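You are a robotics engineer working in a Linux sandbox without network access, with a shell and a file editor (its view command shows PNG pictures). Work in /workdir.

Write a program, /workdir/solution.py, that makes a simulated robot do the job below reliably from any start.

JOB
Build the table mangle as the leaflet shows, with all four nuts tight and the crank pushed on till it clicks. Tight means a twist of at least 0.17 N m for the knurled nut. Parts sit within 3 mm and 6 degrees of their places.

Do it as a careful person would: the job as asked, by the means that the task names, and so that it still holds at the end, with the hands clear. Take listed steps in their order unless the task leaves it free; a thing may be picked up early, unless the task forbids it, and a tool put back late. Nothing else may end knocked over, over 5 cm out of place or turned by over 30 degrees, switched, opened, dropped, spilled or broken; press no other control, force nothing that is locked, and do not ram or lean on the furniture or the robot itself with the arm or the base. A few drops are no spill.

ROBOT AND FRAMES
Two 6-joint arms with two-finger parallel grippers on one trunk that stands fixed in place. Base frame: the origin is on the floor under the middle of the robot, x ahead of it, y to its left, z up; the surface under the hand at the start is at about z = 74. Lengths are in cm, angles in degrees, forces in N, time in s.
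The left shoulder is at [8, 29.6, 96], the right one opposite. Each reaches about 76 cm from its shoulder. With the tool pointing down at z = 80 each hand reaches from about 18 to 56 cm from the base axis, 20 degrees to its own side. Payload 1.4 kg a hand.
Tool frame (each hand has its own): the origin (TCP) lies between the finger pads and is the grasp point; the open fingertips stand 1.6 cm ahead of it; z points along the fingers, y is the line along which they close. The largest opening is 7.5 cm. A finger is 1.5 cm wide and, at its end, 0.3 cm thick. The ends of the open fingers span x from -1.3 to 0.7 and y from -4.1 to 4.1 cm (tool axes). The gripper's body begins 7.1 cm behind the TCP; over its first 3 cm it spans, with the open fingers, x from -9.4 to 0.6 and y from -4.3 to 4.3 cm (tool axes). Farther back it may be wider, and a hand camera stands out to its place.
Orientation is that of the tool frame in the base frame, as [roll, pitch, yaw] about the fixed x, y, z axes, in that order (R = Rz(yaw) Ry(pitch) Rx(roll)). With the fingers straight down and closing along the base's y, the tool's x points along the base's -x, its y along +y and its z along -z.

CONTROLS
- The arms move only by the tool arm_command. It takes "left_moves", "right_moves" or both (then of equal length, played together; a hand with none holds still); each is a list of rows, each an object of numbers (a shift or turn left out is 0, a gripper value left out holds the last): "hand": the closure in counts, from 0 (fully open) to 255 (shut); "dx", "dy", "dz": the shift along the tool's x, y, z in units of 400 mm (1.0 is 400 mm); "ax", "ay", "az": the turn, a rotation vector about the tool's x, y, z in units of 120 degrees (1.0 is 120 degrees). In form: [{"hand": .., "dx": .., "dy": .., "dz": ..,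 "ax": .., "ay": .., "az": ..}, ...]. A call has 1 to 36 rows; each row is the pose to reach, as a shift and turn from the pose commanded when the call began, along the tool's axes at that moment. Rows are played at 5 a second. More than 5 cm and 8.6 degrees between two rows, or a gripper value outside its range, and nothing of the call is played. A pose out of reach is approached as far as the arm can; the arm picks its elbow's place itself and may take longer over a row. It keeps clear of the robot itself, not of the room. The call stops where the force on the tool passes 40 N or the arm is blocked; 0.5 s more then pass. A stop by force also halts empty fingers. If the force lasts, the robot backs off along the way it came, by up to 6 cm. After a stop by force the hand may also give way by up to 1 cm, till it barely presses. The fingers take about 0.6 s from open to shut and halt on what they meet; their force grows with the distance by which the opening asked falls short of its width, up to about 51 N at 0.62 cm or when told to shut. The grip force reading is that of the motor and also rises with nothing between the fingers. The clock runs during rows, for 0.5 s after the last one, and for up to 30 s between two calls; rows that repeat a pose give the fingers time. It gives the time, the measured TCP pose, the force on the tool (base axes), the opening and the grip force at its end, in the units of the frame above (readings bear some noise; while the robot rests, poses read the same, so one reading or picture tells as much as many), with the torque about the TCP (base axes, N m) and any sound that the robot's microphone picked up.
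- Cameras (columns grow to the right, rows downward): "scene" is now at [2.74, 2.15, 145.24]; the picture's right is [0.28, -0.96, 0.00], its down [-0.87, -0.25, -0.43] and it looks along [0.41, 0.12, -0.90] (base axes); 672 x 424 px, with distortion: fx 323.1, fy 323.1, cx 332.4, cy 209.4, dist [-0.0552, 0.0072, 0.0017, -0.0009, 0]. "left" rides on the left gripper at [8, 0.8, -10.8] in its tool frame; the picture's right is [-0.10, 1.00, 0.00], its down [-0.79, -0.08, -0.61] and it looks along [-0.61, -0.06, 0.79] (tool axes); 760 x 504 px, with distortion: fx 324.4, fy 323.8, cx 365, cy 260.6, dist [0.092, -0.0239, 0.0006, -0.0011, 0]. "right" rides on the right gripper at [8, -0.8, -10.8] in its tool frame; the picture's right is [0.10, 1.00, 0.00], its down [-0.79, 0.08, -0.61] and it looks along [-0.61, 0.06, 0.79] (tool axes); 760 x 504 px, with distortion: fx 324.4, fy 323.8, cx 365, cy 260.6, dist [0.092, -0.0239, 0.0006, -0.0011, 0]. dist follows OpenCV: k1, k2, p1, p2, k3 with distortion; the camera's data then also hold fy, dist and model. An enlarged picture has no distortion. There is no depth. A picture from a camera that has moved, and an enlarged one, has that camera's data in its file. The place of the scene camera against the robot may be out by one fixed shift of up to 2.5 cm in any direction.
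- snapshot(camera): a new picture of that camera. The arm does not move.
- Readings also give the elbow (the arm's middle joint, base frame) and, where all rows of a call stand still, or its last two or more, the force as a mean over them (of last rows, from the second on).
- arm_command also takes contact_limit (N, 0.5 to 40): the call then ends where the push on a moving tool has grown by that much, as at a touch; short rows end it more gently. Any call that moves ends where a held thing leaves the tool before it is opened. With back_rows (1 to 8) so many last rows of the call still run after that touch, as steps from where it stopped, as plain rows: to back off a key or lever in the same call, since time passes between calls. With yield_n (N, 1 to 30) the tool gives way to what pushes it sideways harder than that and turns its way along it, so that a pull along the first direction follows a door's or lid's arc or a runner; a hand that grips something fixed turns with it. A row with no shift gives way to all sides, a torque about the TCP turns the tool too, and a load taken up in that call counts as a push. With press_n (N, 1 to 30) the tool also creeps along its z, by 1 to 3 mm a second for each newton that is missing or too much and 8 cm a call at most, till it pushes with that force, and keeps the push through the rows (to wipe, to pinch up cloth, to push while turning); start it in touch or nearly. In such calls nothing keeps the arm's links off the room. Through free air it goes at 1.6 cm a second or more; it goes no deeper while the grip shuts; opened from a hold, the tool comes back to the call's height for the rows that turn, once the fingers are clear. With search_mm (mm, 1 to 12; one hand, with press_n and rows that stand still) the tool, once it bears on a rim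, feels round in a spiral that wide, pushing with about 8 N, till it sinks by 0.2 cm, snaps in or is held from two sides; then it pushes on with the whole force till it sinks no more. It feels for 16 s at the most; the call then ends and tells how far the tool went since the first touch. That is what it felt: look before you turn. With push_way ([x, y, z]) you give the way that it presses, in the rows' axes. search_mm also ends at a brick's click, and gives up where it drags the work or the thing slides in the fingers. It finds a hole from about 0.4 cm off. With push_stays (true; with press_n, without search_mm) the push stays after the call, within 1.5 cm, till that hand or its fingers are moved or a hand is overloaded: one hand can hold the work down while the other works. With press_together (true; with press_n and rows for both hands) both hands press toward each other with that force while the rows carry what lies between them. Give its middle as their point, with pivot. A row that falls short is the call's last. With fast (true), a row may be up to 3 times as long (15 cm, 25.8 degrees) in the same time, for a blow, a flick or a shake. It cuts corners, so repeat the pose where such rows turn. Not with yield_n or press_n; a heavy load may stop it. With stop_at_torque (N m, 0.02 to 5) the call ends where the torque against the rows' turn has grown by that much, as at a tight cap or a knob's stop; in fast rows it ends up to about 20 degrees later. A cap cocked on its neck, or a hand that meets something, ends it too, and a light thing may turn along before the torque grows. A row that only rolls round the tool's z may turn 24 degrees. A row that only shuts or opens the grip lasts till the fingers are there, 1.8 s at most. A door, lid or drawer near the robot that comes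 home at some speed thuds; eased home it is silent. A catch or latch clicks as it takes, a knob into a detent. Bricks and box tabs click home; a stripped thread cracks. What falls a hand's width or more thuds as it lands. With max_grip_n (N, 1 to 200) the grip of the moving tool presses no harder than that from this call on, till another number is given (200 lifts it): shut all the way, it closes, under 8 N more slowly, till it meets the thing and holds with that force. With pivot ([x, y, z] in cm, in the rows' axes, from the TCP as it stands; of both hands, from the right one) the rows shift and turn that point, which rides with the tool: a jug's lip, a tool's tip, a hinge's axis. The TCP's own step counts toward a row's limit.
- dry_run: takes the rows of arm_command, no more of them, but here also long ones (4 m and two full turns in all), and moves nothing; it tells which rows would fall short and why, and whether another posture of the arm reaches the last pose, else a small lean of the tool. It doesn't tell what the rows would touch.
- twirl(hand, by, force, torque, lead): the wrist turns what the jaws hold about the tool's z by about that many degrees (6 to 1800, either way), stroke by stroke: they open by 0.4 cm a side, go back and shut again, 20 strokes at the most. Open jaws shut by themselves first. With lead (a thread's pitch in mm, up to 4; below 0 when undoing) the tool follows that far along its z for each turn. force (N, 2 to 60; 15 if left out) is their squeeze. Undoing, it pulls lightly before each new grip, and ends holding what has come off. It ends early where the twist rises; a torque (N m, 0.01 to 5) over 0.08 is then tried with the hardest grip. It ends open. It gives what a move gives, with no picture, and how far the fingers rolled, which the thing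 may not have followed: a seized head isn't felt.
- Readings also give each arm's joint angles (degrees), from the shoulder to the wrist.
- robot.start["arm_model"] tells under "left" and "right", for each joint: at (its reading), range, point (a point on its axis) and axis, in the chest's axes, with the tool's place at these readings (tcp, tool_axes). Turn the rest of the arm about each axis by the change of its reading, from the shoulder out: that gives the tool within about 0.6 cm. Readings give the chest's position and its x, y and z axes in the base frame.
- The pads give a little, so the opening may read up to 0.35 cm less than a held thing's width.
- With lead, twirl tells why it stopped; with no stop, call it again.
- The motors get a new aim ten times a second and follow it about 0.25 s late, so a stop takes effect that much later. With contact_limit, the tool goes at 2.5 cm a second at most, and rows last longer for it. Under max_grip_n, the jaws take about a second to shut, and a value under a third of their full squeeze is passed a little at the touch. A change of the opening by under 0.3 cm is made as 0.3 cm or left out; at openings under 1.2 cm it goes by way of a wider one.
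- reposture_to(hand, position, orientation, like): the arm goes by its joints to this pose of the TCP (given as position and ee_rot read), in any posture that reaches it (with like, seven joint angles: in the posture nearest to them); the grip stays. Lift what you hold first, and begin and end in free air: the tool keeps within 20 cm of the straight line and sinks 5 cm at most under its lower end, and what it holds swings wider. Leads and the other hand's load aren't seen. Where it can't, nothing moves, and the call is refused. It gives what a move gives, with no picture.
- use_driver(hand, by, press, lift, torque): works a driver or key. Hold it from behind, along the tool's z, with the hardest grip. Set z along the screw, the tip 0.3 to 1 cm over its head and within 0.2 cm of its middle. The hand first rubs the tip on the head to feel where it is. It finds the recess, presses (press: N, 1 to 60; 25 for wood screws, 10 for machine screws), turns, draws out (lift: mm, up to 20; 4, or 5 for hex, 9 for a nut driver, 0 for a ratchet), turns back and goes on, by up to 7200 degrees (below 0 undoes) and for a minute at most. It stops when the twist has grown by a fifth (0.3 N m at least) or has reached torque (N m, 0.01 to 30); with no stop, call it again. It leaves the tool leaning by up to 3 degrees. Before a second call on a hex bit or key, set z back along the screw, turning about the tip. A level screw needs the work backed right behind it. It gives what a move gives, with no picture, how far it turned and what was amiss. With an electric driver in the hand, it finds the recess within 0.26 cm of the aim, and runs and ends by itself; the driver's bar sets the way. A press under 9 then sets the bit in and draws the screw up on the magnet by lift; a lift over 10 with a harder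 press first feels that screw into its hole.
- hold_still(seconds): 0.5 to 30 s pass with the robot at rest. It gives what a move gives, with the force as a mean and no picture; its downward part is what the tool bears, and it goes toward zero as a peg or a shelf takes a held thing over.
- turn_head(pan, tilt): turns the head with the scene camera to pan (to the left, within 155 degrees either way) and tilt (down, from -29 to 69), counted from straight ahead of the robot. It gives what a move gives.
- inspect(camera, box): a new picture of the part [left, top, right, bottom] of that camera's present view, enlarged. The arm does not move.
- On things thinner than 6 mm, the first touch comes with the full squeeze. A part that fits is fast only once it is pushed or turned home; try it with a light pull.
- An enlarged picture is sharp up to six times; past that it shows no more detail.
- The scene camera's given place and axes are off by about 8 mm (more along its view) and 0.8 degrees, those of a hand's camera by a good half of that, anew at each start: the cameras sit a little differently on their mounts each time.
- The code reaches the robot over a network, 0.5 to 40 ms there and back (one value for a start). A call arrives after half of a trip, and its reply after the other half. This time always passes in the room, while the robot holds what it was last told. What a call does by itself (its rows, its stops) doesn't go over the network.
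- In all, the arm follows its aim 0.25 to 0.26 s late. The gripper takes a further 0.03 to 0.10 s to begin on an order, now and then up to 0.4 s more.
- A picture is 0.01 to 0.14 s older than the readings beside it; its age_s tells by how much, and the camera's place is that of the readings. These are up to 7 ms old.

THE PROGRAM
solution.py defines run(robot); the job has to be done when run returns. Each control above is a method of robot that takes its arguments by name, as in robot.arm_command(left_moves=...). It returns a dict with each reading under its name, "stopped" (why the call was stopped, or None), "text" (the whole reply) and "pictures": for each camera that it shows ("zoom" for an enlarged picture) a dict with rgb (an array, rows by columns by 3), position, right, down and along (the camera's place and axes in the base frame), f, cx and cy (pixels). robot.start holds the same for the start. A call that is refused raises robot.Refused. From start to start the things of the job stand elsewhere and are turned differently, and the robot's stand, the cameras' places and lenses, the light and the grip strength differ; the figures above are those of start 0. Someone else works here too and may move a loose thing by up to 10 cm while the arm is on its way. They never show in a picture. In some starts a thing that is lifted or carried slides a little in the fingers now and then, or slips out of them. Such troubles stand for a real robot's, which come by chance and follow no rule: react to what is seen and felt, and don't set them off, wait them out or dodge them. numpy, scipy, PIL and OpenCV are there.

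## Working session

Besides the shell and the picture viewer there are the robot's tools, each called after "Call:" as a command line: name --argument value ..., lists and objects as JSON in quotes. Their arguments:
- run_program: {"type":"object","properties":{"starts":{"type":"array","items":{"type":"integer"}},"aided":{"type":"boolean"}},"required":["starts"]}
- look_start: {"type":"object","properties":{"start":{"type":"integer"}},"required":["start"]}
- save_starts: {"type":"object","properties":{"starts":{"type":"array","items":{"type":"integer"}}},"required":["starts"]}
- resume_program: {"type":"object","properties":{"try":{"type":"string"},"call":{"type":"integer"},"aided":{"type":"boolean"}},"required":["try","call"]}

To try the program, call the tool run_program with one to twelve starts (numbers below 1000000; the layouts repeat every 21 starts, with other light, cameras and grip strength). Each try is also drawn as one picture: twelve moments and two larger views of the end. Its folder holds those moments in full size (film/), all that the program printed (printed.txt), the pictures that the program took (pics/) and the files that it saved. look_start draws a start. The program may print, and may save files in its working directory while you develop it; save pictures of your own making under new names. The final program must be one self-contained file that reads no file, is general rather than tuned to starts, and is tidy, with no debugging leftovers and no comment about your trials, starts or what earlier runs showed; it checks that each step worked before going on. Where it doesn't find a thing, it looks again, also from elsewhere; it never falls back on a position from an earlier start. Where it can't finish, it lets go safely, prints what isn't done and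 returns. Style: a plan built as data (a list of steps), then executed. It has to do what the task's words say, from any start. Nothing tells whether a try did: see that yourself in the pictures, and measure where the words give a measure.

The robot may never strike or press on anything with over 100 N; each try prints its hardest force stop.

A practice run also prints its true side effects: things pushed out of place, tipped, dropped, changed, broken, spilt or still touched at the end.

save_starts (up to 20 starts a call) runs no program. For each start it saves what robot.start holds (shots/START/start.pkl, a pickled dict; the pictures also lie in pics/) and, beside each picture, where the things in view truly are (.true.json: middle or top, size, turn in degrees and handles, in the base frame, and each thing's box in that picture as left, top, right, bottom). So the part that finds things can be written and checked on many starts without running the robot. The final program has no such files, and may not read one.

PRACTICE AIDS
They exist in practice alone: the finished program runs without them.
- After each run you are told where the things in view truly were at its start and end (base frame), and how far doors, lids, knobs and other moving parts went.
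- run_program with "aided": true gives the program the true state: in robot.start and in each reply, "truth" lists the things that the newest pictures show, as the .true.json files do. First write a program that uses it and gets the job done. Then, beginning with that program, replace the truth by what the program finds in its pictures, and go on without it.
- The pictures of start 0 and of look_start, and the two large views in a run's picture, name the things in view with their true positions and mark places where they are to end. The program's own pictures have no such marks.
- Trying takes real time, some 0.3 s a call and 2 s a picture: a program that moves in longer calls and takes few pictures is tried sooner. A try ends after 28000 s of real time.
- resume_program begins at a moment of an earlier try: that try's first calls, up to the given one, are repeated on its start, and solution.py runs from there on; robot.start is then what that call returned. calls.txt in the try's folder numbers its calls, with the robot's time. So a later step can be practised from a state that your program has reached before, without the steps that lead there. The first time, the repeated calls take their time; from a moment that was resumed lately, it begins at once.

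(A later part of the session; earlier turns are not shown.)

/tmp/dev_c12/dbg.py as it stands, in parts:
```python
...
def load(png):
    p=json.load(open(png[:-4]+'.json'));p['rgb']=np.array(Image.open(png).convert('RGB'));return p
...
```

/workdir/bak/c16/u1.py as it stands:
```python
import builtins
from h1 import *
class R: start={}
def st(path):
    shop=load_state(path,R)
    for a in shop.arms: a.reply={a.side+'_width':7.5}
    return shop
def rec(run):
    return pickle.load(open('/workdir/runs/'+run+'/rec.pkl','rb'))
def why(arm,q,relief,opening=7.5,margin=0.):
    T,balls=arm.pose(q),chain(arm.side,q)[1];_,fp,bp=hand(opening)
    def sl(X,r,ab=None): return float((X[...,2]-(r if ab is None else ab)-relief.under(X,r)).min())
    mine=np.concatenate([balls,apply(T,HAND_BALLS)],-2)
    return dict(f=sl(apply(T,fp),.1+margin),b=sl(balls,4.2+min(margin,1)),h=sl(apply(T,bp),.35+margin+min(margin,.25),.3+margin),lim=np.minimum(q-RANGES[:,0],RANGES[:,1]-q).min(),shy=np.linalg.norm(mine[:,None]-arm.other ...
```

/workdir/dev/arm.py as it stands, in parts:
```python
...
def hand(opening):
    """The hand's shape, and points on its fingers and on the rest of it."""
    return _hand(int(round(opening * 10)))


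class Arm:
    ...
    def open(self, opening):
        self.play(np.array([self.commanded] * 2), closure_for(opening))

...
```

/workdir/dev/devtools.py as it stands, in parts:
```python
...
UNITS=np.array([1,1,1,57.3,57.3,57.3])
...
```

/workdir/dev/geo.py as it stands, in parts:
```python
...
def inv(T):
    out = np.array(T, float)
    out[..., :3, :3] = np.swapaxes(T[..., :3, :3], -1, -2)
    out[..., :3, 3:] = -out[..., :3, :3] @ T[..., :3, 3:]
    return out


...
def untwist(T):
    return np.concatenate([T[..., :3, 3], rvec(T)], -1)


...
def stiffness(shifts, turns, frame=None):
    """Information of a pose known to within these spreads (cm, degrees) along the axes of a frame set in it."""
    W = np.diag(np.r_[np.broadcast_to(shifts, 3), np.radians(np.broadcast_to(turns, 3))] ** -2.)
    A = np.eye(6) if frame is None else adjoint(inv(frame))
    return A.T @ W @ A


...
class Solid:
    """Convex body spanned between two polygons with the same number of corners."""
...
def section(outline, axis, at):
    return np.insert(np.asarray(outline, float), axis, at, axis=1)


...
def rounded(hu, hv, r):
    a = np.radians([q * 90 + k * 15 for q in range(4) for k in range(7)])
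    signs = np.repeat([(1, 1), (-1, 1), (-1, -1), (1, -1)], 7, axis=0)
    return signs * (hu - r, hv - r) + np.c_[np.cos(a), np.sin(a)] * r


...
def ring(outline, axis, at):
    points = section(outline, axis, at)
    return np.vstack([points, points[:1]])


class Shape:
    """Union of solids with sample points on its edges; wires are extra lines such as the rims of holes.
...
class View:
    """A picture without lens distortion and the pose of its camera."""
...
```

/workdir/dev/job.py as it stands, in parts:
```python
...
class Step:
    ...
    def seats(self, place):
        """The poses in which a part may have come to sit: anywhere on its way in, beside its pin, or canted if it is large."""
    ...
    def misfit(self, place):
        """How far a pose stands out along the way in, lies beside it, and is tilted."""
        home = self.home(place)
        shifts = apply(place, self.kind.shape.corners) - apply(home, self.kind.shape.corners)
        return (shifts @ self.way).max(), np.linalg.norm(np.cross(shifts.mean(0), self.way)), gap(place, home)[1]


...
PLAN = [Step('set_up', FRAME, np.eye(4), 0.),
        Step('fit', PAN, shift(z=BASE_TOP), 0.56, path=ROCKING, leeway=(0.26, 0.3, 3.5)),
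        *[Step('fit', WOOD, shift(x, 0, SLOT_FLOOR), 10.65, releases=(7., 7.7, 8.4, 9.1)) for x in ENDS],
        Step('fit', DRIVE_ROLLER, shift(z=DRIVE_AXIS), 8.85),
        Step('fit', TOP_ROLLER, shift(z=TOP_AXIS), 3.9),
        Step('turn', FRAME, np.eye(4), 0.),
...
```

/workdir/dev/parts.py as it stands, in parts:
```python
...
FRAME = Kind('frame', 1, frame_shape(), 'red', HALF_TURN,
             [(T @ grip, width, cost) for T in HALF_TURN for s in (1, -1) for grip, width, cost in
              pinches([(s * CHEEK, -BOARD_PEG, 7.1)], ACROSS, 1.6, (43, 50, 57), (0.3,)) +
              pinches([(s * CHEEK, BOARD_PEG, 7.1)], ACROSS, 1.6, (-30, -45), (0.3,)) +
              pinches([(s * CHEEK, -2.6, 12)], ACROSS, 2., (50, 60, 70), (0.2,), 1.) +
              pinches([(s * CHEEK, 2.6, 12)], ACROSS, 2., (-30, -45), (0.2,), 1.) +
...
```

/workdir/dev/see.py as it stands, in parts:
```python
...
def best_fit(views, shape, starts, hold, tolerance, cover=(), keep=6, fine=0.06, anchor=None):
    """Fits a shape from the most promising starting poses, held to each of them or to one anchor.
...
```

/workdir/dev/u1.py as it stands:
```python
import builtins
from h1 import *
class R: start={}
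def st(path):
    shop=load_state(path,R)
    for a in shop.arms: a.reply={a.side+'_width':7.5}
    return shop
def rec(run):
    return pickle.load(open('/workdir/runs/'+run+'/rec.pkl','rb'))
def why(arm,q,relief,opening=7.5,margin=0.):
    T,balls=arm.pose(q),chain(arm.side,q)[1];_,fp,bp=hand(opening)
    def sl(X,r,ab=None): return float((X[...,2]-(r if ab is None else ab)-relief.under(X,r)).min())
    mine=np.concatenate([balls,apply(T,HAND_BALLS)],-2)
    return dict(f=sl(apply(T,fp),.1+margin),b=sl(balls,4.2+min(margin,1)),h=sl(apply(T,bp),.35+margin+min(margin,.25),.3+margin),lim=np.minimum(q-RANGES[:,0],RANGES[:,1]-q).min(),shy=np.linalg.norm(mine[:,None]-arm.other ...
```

```bash
cd /workdir/dev; export PYTHONPATH=.:$PYTHONPATH; cat > w4.py <<'E'
from u1 import *
from multiprocessing import Pool
import geo
data=pickle.load(open('/tmp/pan2.pkl','rb'))
def mk(m):
    v=View(dict(rgb=m['rgb'],f=m['f'],cx=m['c'][0],cy=m['c'][1],right=m['T'][:3,0],down=m['T'][:3,1],along=m['T'][:3,2],position=m['T'][:3,3]),m['T'])
    v.cover=[(hand(m['width'])[0],m['tool'],.12)] if m['tool'] is not None else []
    return v
def shape(a0,b0,a1,b1,w,r0=.75,r1=.75):
    wall=Solid(section(rounded(a0,b0,r0),2,0),section(rounded(a1,b1,r1),2,2))
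    return Shape([wall],[ring(rounded(a1-w,b1-w,r1-w),2,2)] if w else [],spacing=.15,doubt=.2)
def linear(v):
    def tones(blur):
        if blur not in v._smoothed:
            log=cv2.GaussianBlur(v.rgb.astype(np.float32),(0,0),blur)/90
            v._smoothed[blur]=log@np.array([[0.35, 0.45, 0.2], [1.1, -1.1, 0], [0.45, 0.45, -0.9]], np.float32).T
        return v._smoothed[blur]
    v.tones=tones;return v
S={'old':shape(9.8,2.55,10,2.75,.2),'new':shape(9.93,2.68,10.05,2.78,.23,.65,.8),'nowire':shape(9.93,2.68,10.05,2.78,0,.65,.8),'true':shape(9.9,2.65,10,2.75,.2,.65,.8)}
VAR=[('old',0),('new',0),('nowire',0),('true',1)]
step=PLAN[1]
def ev(d):
    home=d[5];F=home@inv(step.place);out=[]
    for name,lin in VAR:
        views=[mk(d[4]),mk(d[6])]
        if lin: views=[linear(v) for v in views]
        starts=list(F@step.seats(inv(F)@home))
        sc,T,_=best_fit(views,S[name],starts,stiffness(.2,2.),.1,[(FRAME.shape,F,.05)],6,.04)
        o=untwist(inv(home)@T)*UNITS
        out.append('%.2f z%5.2f r%5.1f m%5.2f'%(sc,o[2],o[3],step.misfit(inv(F)@T)[0]))
    return '%s %4d | '%(d[0][:3]+d[0][-3:],d[1])+' | '.join(out)
if __name__=='__main__':
    with Pool(2) as P:
        for l in P.imap(ev,data): print(l,flush=True)
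E
time OMP_NUM_THREADS=1 OPENBLAS_NUM_THREADS=1 timeout 560 python3 w4.py
```

```text
043t30  550 | 0.51 z 0.27 r  7.0 m 0.62 | 0.55 z 0.08 r  3.3 m 0.25 | 0.68 z-0.01 r -0.5 m 0.03 | 0.58 z 0.07 r  0.4 m 0.14
043t33  282 | 0.50 z 0.04 r -0.0 m 0.09 | 0.54 z-0.03 r -0.1 m 0.02 | 0.69 z-0.04 r -0.1 m 0.05 | 0.57 z-0.05 r  0.2 m-0.01
043t37  251 | 0.60 z-0.00 r -2.8 m 0.15 | 0.60 z-0.06 r  0.2 m 0.01 | 0.74 z-0.07 r  0.6 m 0.03 | 0.64 z-0.06 r  0.3 m 0.01
044t22  292 | 0.57 z 0.19 r  3.3 m 0.38 | 0.57 z 0.15 r  3.1 m 0.34 | 0.67 z 0.18 r  3.7 m 0.40 | 0.62 z 0.16 r  3.2 m 0.36
044t23  401 | 0.39 z 0.64 r  0.1 m 0.68 | 0.34 z 0.62 r -0.2 m 0.73 | 0.56 z 0.59 r  1.5 m 0.68 | 0.31 z 0.62 r -0.1 m 0.69
044t23  405 | 0.52 z 0.89 r  0.9 m 1.03 | 0.39 z 0.93 r  0.4 m 1.06 | 0.55 z 0.83 r  1.4 m 1.05 | 0.41 z 0.90 r -0.0 m 1.03
044t23  409 | 0.48 z 0.67 r -0.6 m 0.75 | 0.38 z 0.91 r  0.8 m 0.95 | 0.54 z 0.84 r  1.6 m 1.02 | 0.36 z 0.90 r  0.3 m 0.94
044t23  442 | 0.58 z 0.04 r  0.6 m 0.08 | 0.61 z-0.03 r  0.1 m 0.01 | 0.70 z 0.02 r  2.8 m 0.22 | 0.65 z-0.05 r -0.1 m-0.02
044t26  232 | 0.54 z 0.25 r  0.3 m 0.29 | 0.59 z 0.11 r -3.2 m 0.26 | 0.75 z 0.16 r -3.8 m 0.37 | 0.64 z 0.11 r -3.4 m 0.29
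044t26  236 | 0.62 z 0.33 r -5.1 m 0.62 | 0.56 z 0.27 r -5.2 m 0.61 | 0.70 z 0.33 r -0.1 m 0.39 | 0.66 z 0.24 r -4.9 m 0.55
044t27  238 | 0.61 z 0.02 r  0.4 m 0.09 | 0.62 z-0.06 r -0.3 m 0.01 | 0.80 z-0.06 r  0.2 m-0.00 | 0.66 z-0.04 r  0.1 m-0.01
044t28  261 | 0.42 z 0.49 r -9.0 m 0.91 | 0.58 z 0.46 r -0.2 m 0.51 | 0.68 z 0.46 r -0.2 m 0.54 | 0.59 z 0.47 r -0.0 m 0.47
044t31  336 | 0.50 z-0.00 r -2.8 m 0.15 | 0.58 z 0.01 r -2.5 m 0.18 | 0.69 z 0.05 r -4.3 m 0.35 | 0.61 z 0.02 r -2.5 m 0.19
044t38  199 | 0.46 z 0.13 r  3.1 m 0.41 | 0.44 z 0.17 r  2.8 m 0.35 | 0.64 z 0.06 r -0.1 m 0.10 | 0.47 z 0.46 r -0.3 m 0.52
044t38  203 | 0.48 z 0.14 r  3.4 m 0.45 | 0.45 z 0.18 r  2.6 m 0.38 | 0.65 z 0.11 r  6.4 m 0.54 | 0.45 z 0.15 r  2.8 m 0.33
044t38  207 | 0.46 z 0.14 r  3.4 m 0.42 | 0.43 z 0.16 r  2.7 m 0.37 | 0.59 z 0.11 r  6.2 m 0.57 | 0.44 z 0.13 r  2.8 m 0.29
044t38  238 | 0.49 z 0.22 r  0.6 m 0.36 | 0.54 z 0.03 r  0.3 m 0.06 | 0.63 z 0.05 r  0.3 m 0.08 | 0.54 z 0.06 r  0.6 m 0.10
044t38  242 | 0.52 z 0.32 r  5.4 m 0.67 | 0.53 z 0.29 r  7.0 m 0.71 | 0.73 z 0.27 r  7.5 m 0.72 | 0.55 z 0.30 r  6.6 m 0.68
044t38  246 | 0.60 z 0.29 r  5.5 m 0.60 | 0.56 z 0.30 r  5.8 m 0.61 | 0.84 z 0.20 r  7.9 m 0.57 | 0.60 z 0.26 r  6.9 m 0.62
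044t38  293 | 0.42 z 0.19 r -0.8 m 0.33 | 0.48 z 0.32 r -3.4 m 0.50 | 0.57 z 0.05 r  1.5 m 0.16 | 0.41 z 0.28 r -0.6 m 0.38
044t40  321 | 0.55 z 0.06 r  0.3 m 0.09 | 0.59 z 0.02 r  0.4 m 0.12 | 0.68 z 0.03 r -0.4 m 0.10 | 0.63 z-0.01 r  0.3 m 0.08
045t38  208 | 0.58 z 0.06 r -0.1 m 0.14 | 0.61 z-0.05 r  0.4 m-0.01 | 0.77 z 0.13 r  3.5 m 0.31 | 0.64 z-0.04 r  0.3 m-0.00
046t21  314 | 0.47 z 0.26 r  6.3 m 0.57 | 0.52 z 0.08 r  3.2 m 0.24 | 0.61 z 0.05 r  0.4 m 0.10 | 0.54 z 0.05 r  0.4 m 0.16
046t21  318 | 0.45 z 0.30 r  1.2 m 0.40 | 0.54 z 0.30 r  6.3 m 0.65 | 0.70 z 0.26 r  6.5 m 0.59 | 0.55 z 0.27 r  5.6 m 0.56
046t21  322 | 0.47 z 0.16 r  0.7 m 0.21 | 0.62 z 0.28 r  6.1 m 0.57 | 0.79 z 0.23 r  6.3 m 0.52 | 0.63 z 0.17 r  3.7 m 0.37
046t21  365 | 0.38 z 0.30 r  0.3 m 0.56 | 0.47 z 0.25 r  0.4 m 0.55 | 0.54 z 0.27 r  0.1 m 0.59 | 0.49 z 0.25 r  0.3 m 0.52
046t24  314 | 0.58 z 0.07 r -0.0 m 0.14 | 0.58 z-0.02 r  0.2 m 0.03 | 0.68 z 0.06 r  0.5 m 0.21 | 0.64 z-0.04 r  0.2 m-0.01
046t25  207 | 0.59 z 0.07 r -0.2 m 0.10 | 0.63 z 0.09 r  0.4 m 0.13 | 0.71 z 0.05 r  0.4 m 0.12 | 0.63 z 0.06 r  0.5 m 0.17
046t34  789 | 0.51 z 0.03 r  0.0 m 0.07 | 0.53 z-0.02 r  0.0 m 0.01 | 0.70 z-0.04 r  0.2 m 0.02 | 0.57 z-0.03 r  0.2 m-0.01
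046t35  381 | 0.47 z 0.14 r  2.9 m 0.28 | 0.54 z 0.00 r  0.4 m 0.10 | 0.71 z 0.02 r  1.2 m 0.10 | 0.55 z-0.00 r  0.3 m 0.08
046t35  385 | 0.41 z 0.24 r  0.3 m 0.37 | 0.41 z 0.05 r -0.3 m 0.09 | 0.56 z 0.15 r  3.8 m 0.35 | 0.49 z-0.02 r  0.5 m 0.06
046t35  389 | 0.35 z 0.08 r  2.6 m 0.25 | 0.38 z-0.03 r  0.6 m 0.05 | 0.55 z-0.01 r  0.3 m 0.02 | 0.44 z-0.04 r  0.5 m 0.04
046t35  440 | 0.42 z 0.14 r  0.3 m 0.16 | 0.48 z 0.05 r  0.3 m 0.21 | 0.59 z 0.13 r  0.4 m 0.18 | 0.53 z 0.14 r  0.2 m 0.17
046t35  444 | 0.54 z 0.24 r -0.1 m 0.28 | 0.59 z 0.26 r -0.6 m 0.38 | 0.73 z 0.30 r  5.6 m 0.61 | 0.66 z 0.11 r  0.3 m 0.19
046t35  448 | 0.38 z 0.10 r  0.5 m 0.25 | 0.41 z-0.03 r  1.0 m 0.05 | 0.58 z 0.01 r  0.7 m 0.05 | 0.49 z-0.04 r  0.9 m 0.03
046t35  488 | 0.38 z 0.27 r  6.3 m 0.63 | 0.49 z 0.08 r  0.1 m 0.12 | 0.59 z 0.24 r  6.5 m 0.63 | 0.52 z 0.09 r  0.1 m 0.13
046t35  492 | 0.41 z 0.23 r  0.2 m 0.36 | 0.43 z 0.24 r  5.9 m 0.60 | 0.61 z 0.25 r  5.7 m 0.57 | 0.49 z-0.01 r  0.6 m 0.07
046t35  496 | 0.39 z 0.22 r -0.0 m 0.31 | 0.40 z 0.19 r  5.6 m 0.53 | 0.54 z 0.21 r  5.3 m 0.52 | 0.49 z-0.04 r  0.6 m 0.02
046t35  533 | 0.40 z 0.16 r  3.1 m 0.31 | 0.47 z 0.05 r  0.3 m 0.20 | 0.58 z 0.23 r  6.5 m 0.58 | 0.52 z 0.05 r  0.3 m 0.15
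046t35  537 | 0.35 z-0.02 r -0.2 m 0.06 | 0.49 z 0.14 r -0.5 m 0.29 | 0.61 z 0.13 r -5.0 m 0.42 | 0.52 z 0.08 r -0.3 m 0.18
046t35  541 | 0.44 z 0.18 r  0.2 m 0.20 | 0.46 z 0.14 r -2.4 m 0.29 | 0.63 z 0.10 r -0.2 m 0.12 | 0.55 z 0.05 r -0.2 m 0.09
046t35  579 | 0.45 z 0.13 r  0.3 m 0.19 | 0.51 z 0.06 r  0.4 m 0.18 | 0.61 z 0.12 r  0.5 m 0.17 | 0.55 z 0.15 r  0.3 m 0.20
046t36  333 | 0.39 z 0.30 r  0.0 m 0.53 | 0.54 z 0.05 r  0.5 m 0.09 | 0.61 z 0.06 r -0.0 m 0.08 | 0.55 z 0.07 r  0.2 m 0.09
046t39  272 | 0.56 z 0.10 r  0.5 m 0.17 | 0.59 z-0.02 r  0.2 m 0.08 | 0.72 z-0.01 r  0.4 m 0.07 | 0.63 z-0.03 r  0.2 m 0.01
047t42  404 | 0.50 z 0.04 r  0.1 m 0.09 | 0.54 z-0.03 r -0.2 m 0.01 | 0.69 z-0.05 r  0.1 m 0.04 | 0.58 z-0.03 r -0.1 m-0.01
047t43  348 | 0.55 z 0.08 r -0.3 m 0.14 | 0.57 z-0.04 r  0.4 m-0.00 | 0.75 z 0.01 r -0.1 m 0.02 | 0.63 z-0.05 r  0.4 m-0.02
047t44  492 | 0.37 z 0.90 r  0.4 m 1.04 | 0.28 z 0.93 r -0.5 m 1.10 | 0.30 z 0.91 r  1.1 m 1.07 | 0.29 z 0.94 r -0.1 m 1.11
047t44  496 | 0.48 z 0.98 r  1.1 m 1.05 | 0.23 z 0.98 r -0.4 m 1.00 | 0.32 z-0.04 r  0.2 m-0.00 | 0.28 z 0.98 r -0.4 m 1.02
047t44  500 | 0.56 z 1.04 r  0.3 m 1.12 | 0.33 z 1.00 r  0.3 m 1.04 | 0.41 z 0.97 r  0.8 m 1.02 | 0.37 z 0.96 r  0.6 m 1.00
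047t44  541 | 0.61 z 0.09 r -3.0 m 0.28 | 0.61 z-0.01 r -0.2 m 0.05 | 0.78 z-0.02 r  0.2 m 0.02 | 0.66 z 0.00 r -0.0 m 0.03
047t44  545 | 0.49 z 0.15 r -2.7 m 0.31 | 0.50 z 0.09 r  0.2 m 0.19 | 0.65 z 0.07 r -4.6 m 0.30 | 0.52 z 0.07 r  0.3 m 0.15
047t46  243 | 0.57 z 0.01 r -3.1 m 0.20 | 0.61 z 0.02 r -2.6 m 0.19 | 0.69 z-0.01 r  0.3 m 0.09 | 0.62 z-0.03 r  0.2 m 0.02
047t48  403 | 0.58 z 0.07 r  0.3 m 0.12 | 0.59 z-0.03 r -0.1 m 0.03 | 0.74 z-0.03 r  0.5 m 0.05 | 0.66 z-0.07 r -0.2 m 0.02
047t49  427 | 0.36 z 0.41 r -9.2 m 0.84 | 0.41 z 0.29 r -6.4 m 0.61 | 0.43 z 0.32 r -6.3 m 0.63 | 0.43 z 0.29 r -6.3 m 0.61
047t49  431 | 0.34 z 0.67 r -0.1 m 0.81 | 0.37 z 0.47 r -0.6 m 0.94 | 0.45 z 0.31 r -6.8 m 0.71 | 0.38 z 0.55 r  0.4 m 1.02
047t49  435 | 0.43 z 0.58 r -0.2 m 1.00 | 0.40 z 0.53 r  0.5 m 1.07 | 0.44 z 0.46 r  0.6 m 0.88 | 0.44 z 0.46 r  0.3 m 0.93
047t49  490 | 0.16 z 0.44 r -9.5 m 0.87 | 0.17 z 0.43 r -9.5 m 0.87 | 0.19 z 0.42 r -9.8 m 0.91 | 0.21 z 0.45 r -9.5 m 0.91
047t49  494 | 0.16 z 0.25 r  0.3 m 0.28 | 0.17 z 0.15 r -0.5 m 0.28 | 0.18 z 0.12 r -3.2 m 0.28 | 0.15 z 0.04 r -0.3 m 0.08
047t49  498 | 0.16 z 0.32 r  0.4 m 0.44 | 0.16 z 0.31 r  0.2 m 0.37 | 0.16 z 0.16 r -3.1 m 0.31 | 0.19 z 0.34 r  0.2 m 0.39
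047t56  386 | 0.56 z 0.11 r  0.3 m 0.14 | 0.59 z-0.04 r  0.2 m 0.04 | 0.74 z 0.00 r  0.2 m 0.03 | 0.59 z-0.04 r  0.0 m 0.00
047t60  235 | 0.60 z-0.03 r  0.5 m 0.06 | 0.63 z-0.09 r -0.0 m-0.01 | 0.77 z-0.10 r  0.4 m 0.01 | 0.70 z-0.10 r -0.1 m-0.01
048t44  445 | 0.60 z 0.07 r -0.3 m 0.12 | 0.57 z-0.03 r  0.2 m 0.01 | 0.71 z-0.03 r -0.1 m-0.01 | 0.62 z 0.01 r -0.4 m 0.04
049t49  409 | 0.40 z 0.18 r  0.7 m 0.29 | 0.48 z 0.14 r  3.3 m 0.32 | 0.61 z 0.11 r  0.2 m 0.15 | 0.51 z 0.11 r  0.5 m 0.17
049t49  413 | 0.42 z 0.33 r  1.1 m 0.41 | 0.52 z 0.30 r  6.1 m 0.59 | 0.67 z 0.23 r  6.6 m 0.54 | 0.52 z 0.17 r  4.0 m 0.36
049t49  417 | 0.49 z 0.22 r  0.3 m 0.30 | 0.55 z 0.14 r  3.8 m 0.33 | 0.68 z 0.13 r  3.9 m 0.34 | 0.56 z 0.13 r  3.3 m 0.31
049t49  542 | 0.34 z 0.46 r -0.2 m 0.78 | 0.45 z 0.13 r  0.5 m 0.27 | 0.63 z 0.06 r -0.2 m 0.08 | 0.48 z 0.12 r  0.2 m 0.18
049t49  546 | 0.49 z 0.33 r -0.4 m 0.40 | 0.49 z 0.05 r  0.5 m 0.11 | 0.60 z 0.07 r  0.7 m 0.13 | 0.54 z 0.08 r -0.4 m 0.10
049t49  550 | 0.56 z 0.34 r -0.9 m 0.46 | 0.56 z 0.12 r -0.1 m 0.17 | 0.70 z 0.12 r -0.5 m 0.15 | 0.64 z 0.14 r -0.2 m 0.19
049t49  650 | 0.41 z 0.31 r -0.1 m 0.58 | 0.45 z-0.00 r -0.3 m 0.03 | 0.51 z 0.04 r -0.6 m 0.12 | 0.48 z-0.03 r -0.1 m 0.03
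049t49  654 | 0.47 z 0.33 r -0.0 m 0.39 | 0.53 z 0.21 r -4.0 m 0.45 | 0.68 z 0.17 r -4.6 m 0.49 | 0.55 z 0.15 r -3.9 m 0.38
049t49  658 | 0.45 z 0.27 r -0.0 m 0.34 | 0.55 z 0.26 r -5.3 m 0.53 | 0.70 z 0.17 r -4.3 m 0.44 | 0.55 z 0.18 r -3.4 m 0.38
049t49  799 | 0.43 z 0.52 r  0.4 m 1.04 | 0.44 z 0.47 r  0.6 m 1.04 | 0.60 z 0.46 r  0.7 m 1.01 | 0.45 z 0.45 r  0.3 m 1.00
049t49  803 | 0.40 z 0.05 r -0.2 m 0.26 | 0.50 z 0.18 r -0.9 m 0.41 | 0.65 z 0.23 r -0.6 m 0.46 | 0.54 z 0.32 r -0.3 m 0.75
049t49  807 | 0.37 z 0.51 r  0.2 m 0.85 | 0.40 z 0.31 r  0.4 m 0.63 | 0.50 z 0.29 r  3.9 m 0.56 | 0.40 z 0.26 r  3.6 m 0.54
049t49  977 | 0.45 z 0.12 r -3.1 m 0.31 | 0.47 z-0.01 r -0.5 m 0.02 | 0.59 z 0.01 r -0.4 m 0.13 | 0.50 z-0.01 r -0.4 m 0.02
049t49  981 | 0.37 z 0.25 r -1.0 m 0.38 | 0.46 z 0.28 r -6.3 m 0.58 | 0.64 z 0.23 r -6.7 m 0.57 | 0.48 z 0.26 r -5.8 m 0.54
049t49  985 | 0.46 z 0.35 r -0.0 m 0.36 | 0.51 z 0.22 r -3.5 m 0.39 | 0.65 z 0.19 r -3.7 m 0.39 | 0.51 z 0.17 r -3.3 m 0.35
real	1m11.959s
user	2m15.345s
sys	0m1.201s
```

```bash
cd /workdir; for d in runs/04[3-9]*; do echo "$(basename $d): $(grep -h 'TRUE drip pan' $d/log.txt 2>/dev/null | cut -c1-90 | head -3 | tr '\n' ';')"; done; grep -h "rocked\|in? \|ERR drip" runs/046_start21/log.txt | head -20;  grep -h "rocked\|ERR drip" runs/049_start49/log.txt | head -40
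```

```text
043_start30: c551   TRUE drip pan [-0.08 0.06 2.40] -180.00 tilt 0 [1.40 3.40];
043_start32: 
043_start33: c283   TRUE drip pan [0.14 -0.04 2.40] 0.00 tilt 0 [1.40 3.40];c1577   TRUE drip pan [0.14 -0.04 2.40] 0.00 tilt 0 [1.40 3.40];
043_start37: c252   TRUE drip pan [0.02 -0.10 2.40] 0.00 tilt 0 [1.40 3.40];c1542   TRUE drip pan [0.02 -0.10 2.40] 0.00 tilt 0 [1.40 3.40];
044_start22: c293   TRUE drip pan [0.00 0.00 2.60] -180.00 tilt 5 [1.40 3.90];c2407   TRUE drip pan [0.00 0.00 2.60] -180.00 tilt 5 [1.40 3.90];
044_start23: c443   TRUE drip pan [0.00 0.00 2.40] 0.00 tilt 0 [1.40 3.40];
044_start26: c237   TRUE drip pan [0.10 0.02 2.60] 0.00 tilt 5 [1.40 3.90];c1595   TRUE drip pan [0.10 0.02 2.40] 0.00 tilt 0 [1.40 3.40];
044_start27: c239   TRUE drip pan [0.11 -0.09 2.40] -180.00 tilt 0 [1.40 3.40];
044_start28: c262   TRUE drip pan [0.18 0.09 2.90] -1.00 tilt 0 [1.90 3.90];c3397   TRUE drip pan [0.18 0.09 2.90] -1.00 tilt 0 [1.90 3.90];
044_start31: c337   TRUE drip pan [-0.09 -0.04 2.40] -179.00 tilt 0 [1.40 3.40];c1486   TRUE drip pan [0.00 0.00 2.40] -179.00 tilt 0 [1.40 3.40];
044_start38: c294   TRUE drip pan [0.18 0.51 2.90] 1.00 tilt 0 [1.90 3.90];c1334   TRUE drip pan [0.18 0.51 2.90] 1.00 tilt 0 [1.90 3.90];
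044_start40: c322   TRUE drip pan [0.00 -0.10 2.40] -180.00 tilt 0 [1.40 3.40];c1782   TRUE drip pan [0.00 -0.10 2.40] -180.00 tilt 0 [1.40 3.40];
045_start38: c209   TRUE drip pan [0.08 -0.07 2.40] -180.00 tilt 0 [1.40 3.40];
046_start21: c366   TRUE drip pan [1.06 0.03 2.70] 0.00 tilt 2 [1.40 3.90];c2453   TRUE drip pan [1.06 0.03 2.70] 0.00 tilt 2 [1.40 3.90];
046_start24: c315   TRUE drip pan [0.00 0.00 2.40] -180.00 tilt 0 [1.40 3.40];c1604   TRUE drip pan [0.00 0.00 2.40] -180.00 tilt 0 [1.40 3.40];
046_start25: c208   TRUE drip pan [0.04 -0.09 2.40] 0.00 tilt 0 [1.40 3.40];c3397   TRUE drip pan [0.13 -0.05 2.40] 0.00 tilt 0 [1.40 3.40];
046_start29: 
046_start34: c790   TRUE drip pan [0.05 -0.09 2.40] -180.00 tilt 0 [1.40 3.40];c2156   TRUE drip pan [0.05 -0.09 2.40] -180.00 tilt 0 [1.40 3.40];
046_start35: c580   TRUE drip pan [0.10 -0.02 2.40] -180.00 tilt 0 [1.40 3.40];c1735   TRUE drip pan [0.10 -0.02 2.40] -180.00 tilt 0 [1.40 3.40];
046_start36: c334   TRUE drip pan [0.05 -0.08 2.40] -180.00 tilt 0 [1.40 3.40];c1634   TRUE drip pan [0.05 -0.08 2.40] 179.00 tilt 0 [1.40 3.40];
046_start39: c273   TRUE drip pan [0.13 -0.06 2.40] -180.00 tilt 0 [1.40 3.40];c2024   TRUE drip pan [0.13 -0.06 2.40] -180.00 tilt 0 [1.40 3.40];
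047_start42: c405   TRUE drip pan [0.00 0.00 2.40] 0.00 tilt 0 [1.40 3.40];c1936   TRUE drip pan [0.07 -0.07 2.40] 0.00 tilt 0 [1.40 3.40];
047_start43: c349   TRUE drip pan [0.00 0.00 2.40] 0.00 tilt 0 [1.40 3.40];c1716   TRUE drip pan [0.00 0.00 2.40] 0.00 tilt 0 [1.40 3.40];
047_start44: c546   TRUE drip pan [0.00 0.00 2.40] -1.00 tilt 0 [1.40 3.40];c2079   TRUE drip pan [0.00 0.00 2.40] 1.00 tilt 0 [1.40 3.40];
047_start46: c244   TRUE drip pan [0.00 0.00 2.40] 0.00 tilt 0 [1.40 3.40];c2326   TRUE drip pan [0.00 0.00 2.40] 0.00 tilt 0 [1.40 3.40];
047_start48: c404   TRUE drip pan [0.10 0.01 2.40] -180.00 tilt 0 [1.40 3.40];c1710   TRUE drip pan [0.10 0.01 2.40] -180.00 tilt 0 [1.40 3.40];
047_start49: 
047_start56: c387   TRUE drip pan [0.07 -0.12 2.40] -180.00 tilt 0 [1.40 3.40];c1954   TRUE drip pan [0.09 -0.04 2.40] -180.00 tilt 0 [1.40 3.40];
047_start60: c236   TRUE drip pan [0.04 -0.09 2.40] -180.00 tilt 0 [1.40 3.40];c2029   TRUE drip pan [0.04 -0.09 2.40] -180.00 tilt 0 [1.40 3.40];
048_start44: c446   TRUE drip pan [0.10 -0.00 2.40] -180.00 tilt 0 [1.40 3.40];
049_start49: 
c288   ERR drip pan [-0.06 -0.02 0.01] tilt 0.64 [1]
c292   ERR drip pan [-0.16 -0.06 0.14] tilt 1.08 [0]
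c296   ERR drip pan [-0.16 -0.08 0.10] tilt 0.31 [1]
c308 rocked [-0.04 -0.07 0.07 -0.06 0.27 0.11] [2.00 0.70 5.50]
c310   ERR drip pan [-0.12 0.00 0.10] tilt 0.45 [1]
c310 in? [-0.06 -0.07 0.10 -0.12 0.23 0.05]
c335   ERR drip pan [-0.41 0.01 0.00] tilt 0.66 [6]
c341   ERR drip pan [-0.49 -0.10 0.33] tilt 4.43 [6]
c347   ERR drip pan [-0.48 -0.09 0.36] tilt 1.03 [6]
c359 rocked [0.64 -0.15 0.37 0.14 -1.38 0.35] [0.80 1.60 19.40]
c361   ERR drip pan [-0.61 -0.03 0.24] tilt 0.72 [2]
c361 in? [0.66 -0.07 0.54 0.22 0.05 0.32]
c398 in? [0.01 0.03 7.88 2.94 0.25 0.03]
c439 in? [-0.02 -0.03 7.79 0.46 -0.13 0.58]
c483 in? [0.03 -0.01 0.11 -0.32 -0.47 0.06]
c523 in? [0.07 -0.04 0.12 -0.03 -0.09 -0.12]
c559 in? [0.06 0.05 0.68 0.57 -0.04 -0.07]
c599 in? [0.04 0.01 0.85 -0.42 0.45 -0.05]
c645 in? [0.06 -0.05 -0.00 0.39 0.33 -0.01]
c685 in? [0.01 -0.00 0.07 0.19 -0.06 -0.09]
c359   ERR drip pan [0.09 0.04 0.57] tilt 2.77 [0]
c365   ERR drip pan [-0.20 0.07 0.58] tilt 6.16 [3]
c371   ERR drip pan [-0.25 0.07 0.20] tilt 2.03 [2]
c377   ERR drip pan [-0.18 0.08 0.20] tilt 0.28 [0]
c381   ERR drip pan [-0.28 0.09 0.49] tilt 3.00 [0]
c387   ERR drip pan [-0.20 0.08 0.22] tilt 2.02 [2]
c403 rocked [-0.04 -0.01 0.17 0.09 0.44 0.14] [-0.60 -0.30 8.70]
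c405   ERR drip pan [-0.08 0.16 0.19] tilt 0.35 [0]
c430   ERR drip pan [-0.29 0.08 0.38] tilt 1.24 [0]
c434   ERR drip pan [-0.30 0.07 0.57] tilt 0.42 [1]
c438   ERR drip pan [-0.25 0.11 0.54] tilt 0.18 [1]
c450 rocked [-0.22 0.36 0.75 0.65 0.79 -0.57] [2.10 1.30 27.20]
c454   ERR drip pan [-0.24 0.06 0.44] tilt 1.28 [1]
c458   ERR drip pan [-0.23 0.08 0.46] tilt 0.49 [1]
c470 rocked [-0.16 0.02 0.34 0.23 0.03 0.26] [2.20 -0.60 18.50]
c472   ERR drip pan [-0.24 0.12 0.51] tilt 2.35 [1]
c476   ERR drip pan [-0.41 0.11 0.44] tilt 0.60 [3]
c480   ERR drip pan [-0.26 0.11 0.18] tilt 3.39 [3]
c486   ERR drip pan [-0.34 0.05 0.38] tilt 2.48 [1]
c492   ERR drip pan [-0.38 0.08 0.41] tilt 1.41 [2]
c496   ERR drip pan [-0.32 0.12 0.27] tilt 0.61 [2]
c500   ERR drip pan [-0.27 0.08 0.30] tilt 1.40 [1]
c514 rocked [0.31 -0.03 0.48 0.09 -0.40 -0.16] [2.70 -0.20 20.00]
c516   ERR drip pan [-0.34 0.15 0.29] tilt 0.75 [2]
c520   ERR drip pan [-0.47 0.10 0.41] tilt 1.01 [1]
c524   ERR drip pan [-0.44 0.06 0.41] tilt 0.11 [2]
c536 rocked [-0.25 0.02 0.40 -0.05 0.78 0.19] [1.50 -1.60 14.10]
c538   ERR drip pan [-0.39 0.09 0.07] tilt 0.53 [1]
c564   ERR drip pan [0.04 0.10 -0.18] tilt 1.67 [1]
c570   ERR drip pan [0.24 0.08 0.02] tilt 4.30 [2]
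c576   ERR drip pan [0.18 0.06 0.02] tilt 2.22 [2]
c580   ERR drip pan [0.30 0.22 0.13] tilt 2.52 [1]
c586   ERR drip pan [0.19 0.12 -0.05] tilt 1.92 [2]
c590   ERR drip pan [0.19 0.11 -0.11] tilt 0.37 [1]
c604 rocked [-0.58 0.10 0.19 -0.28 2.01 -1.09] [0.80 0.30 5.90]
c606   ERR drip pan [-0.13 0.14 0.09] tilt 1.54 [2]
c610   ERR drip pan [-0.04 0.10 -0.00] tilt 0.87 [1]
c614   ERR drip pan [0.00 0.04 -0.04] tilt 0.23 [0]
c618   ERR drip pan [-0.06 0.01 0.16] tilt 1.08 [0]
c622   ERR drip pan [-0.02 0.07 -0.08] tilt 1.59 [1]
```

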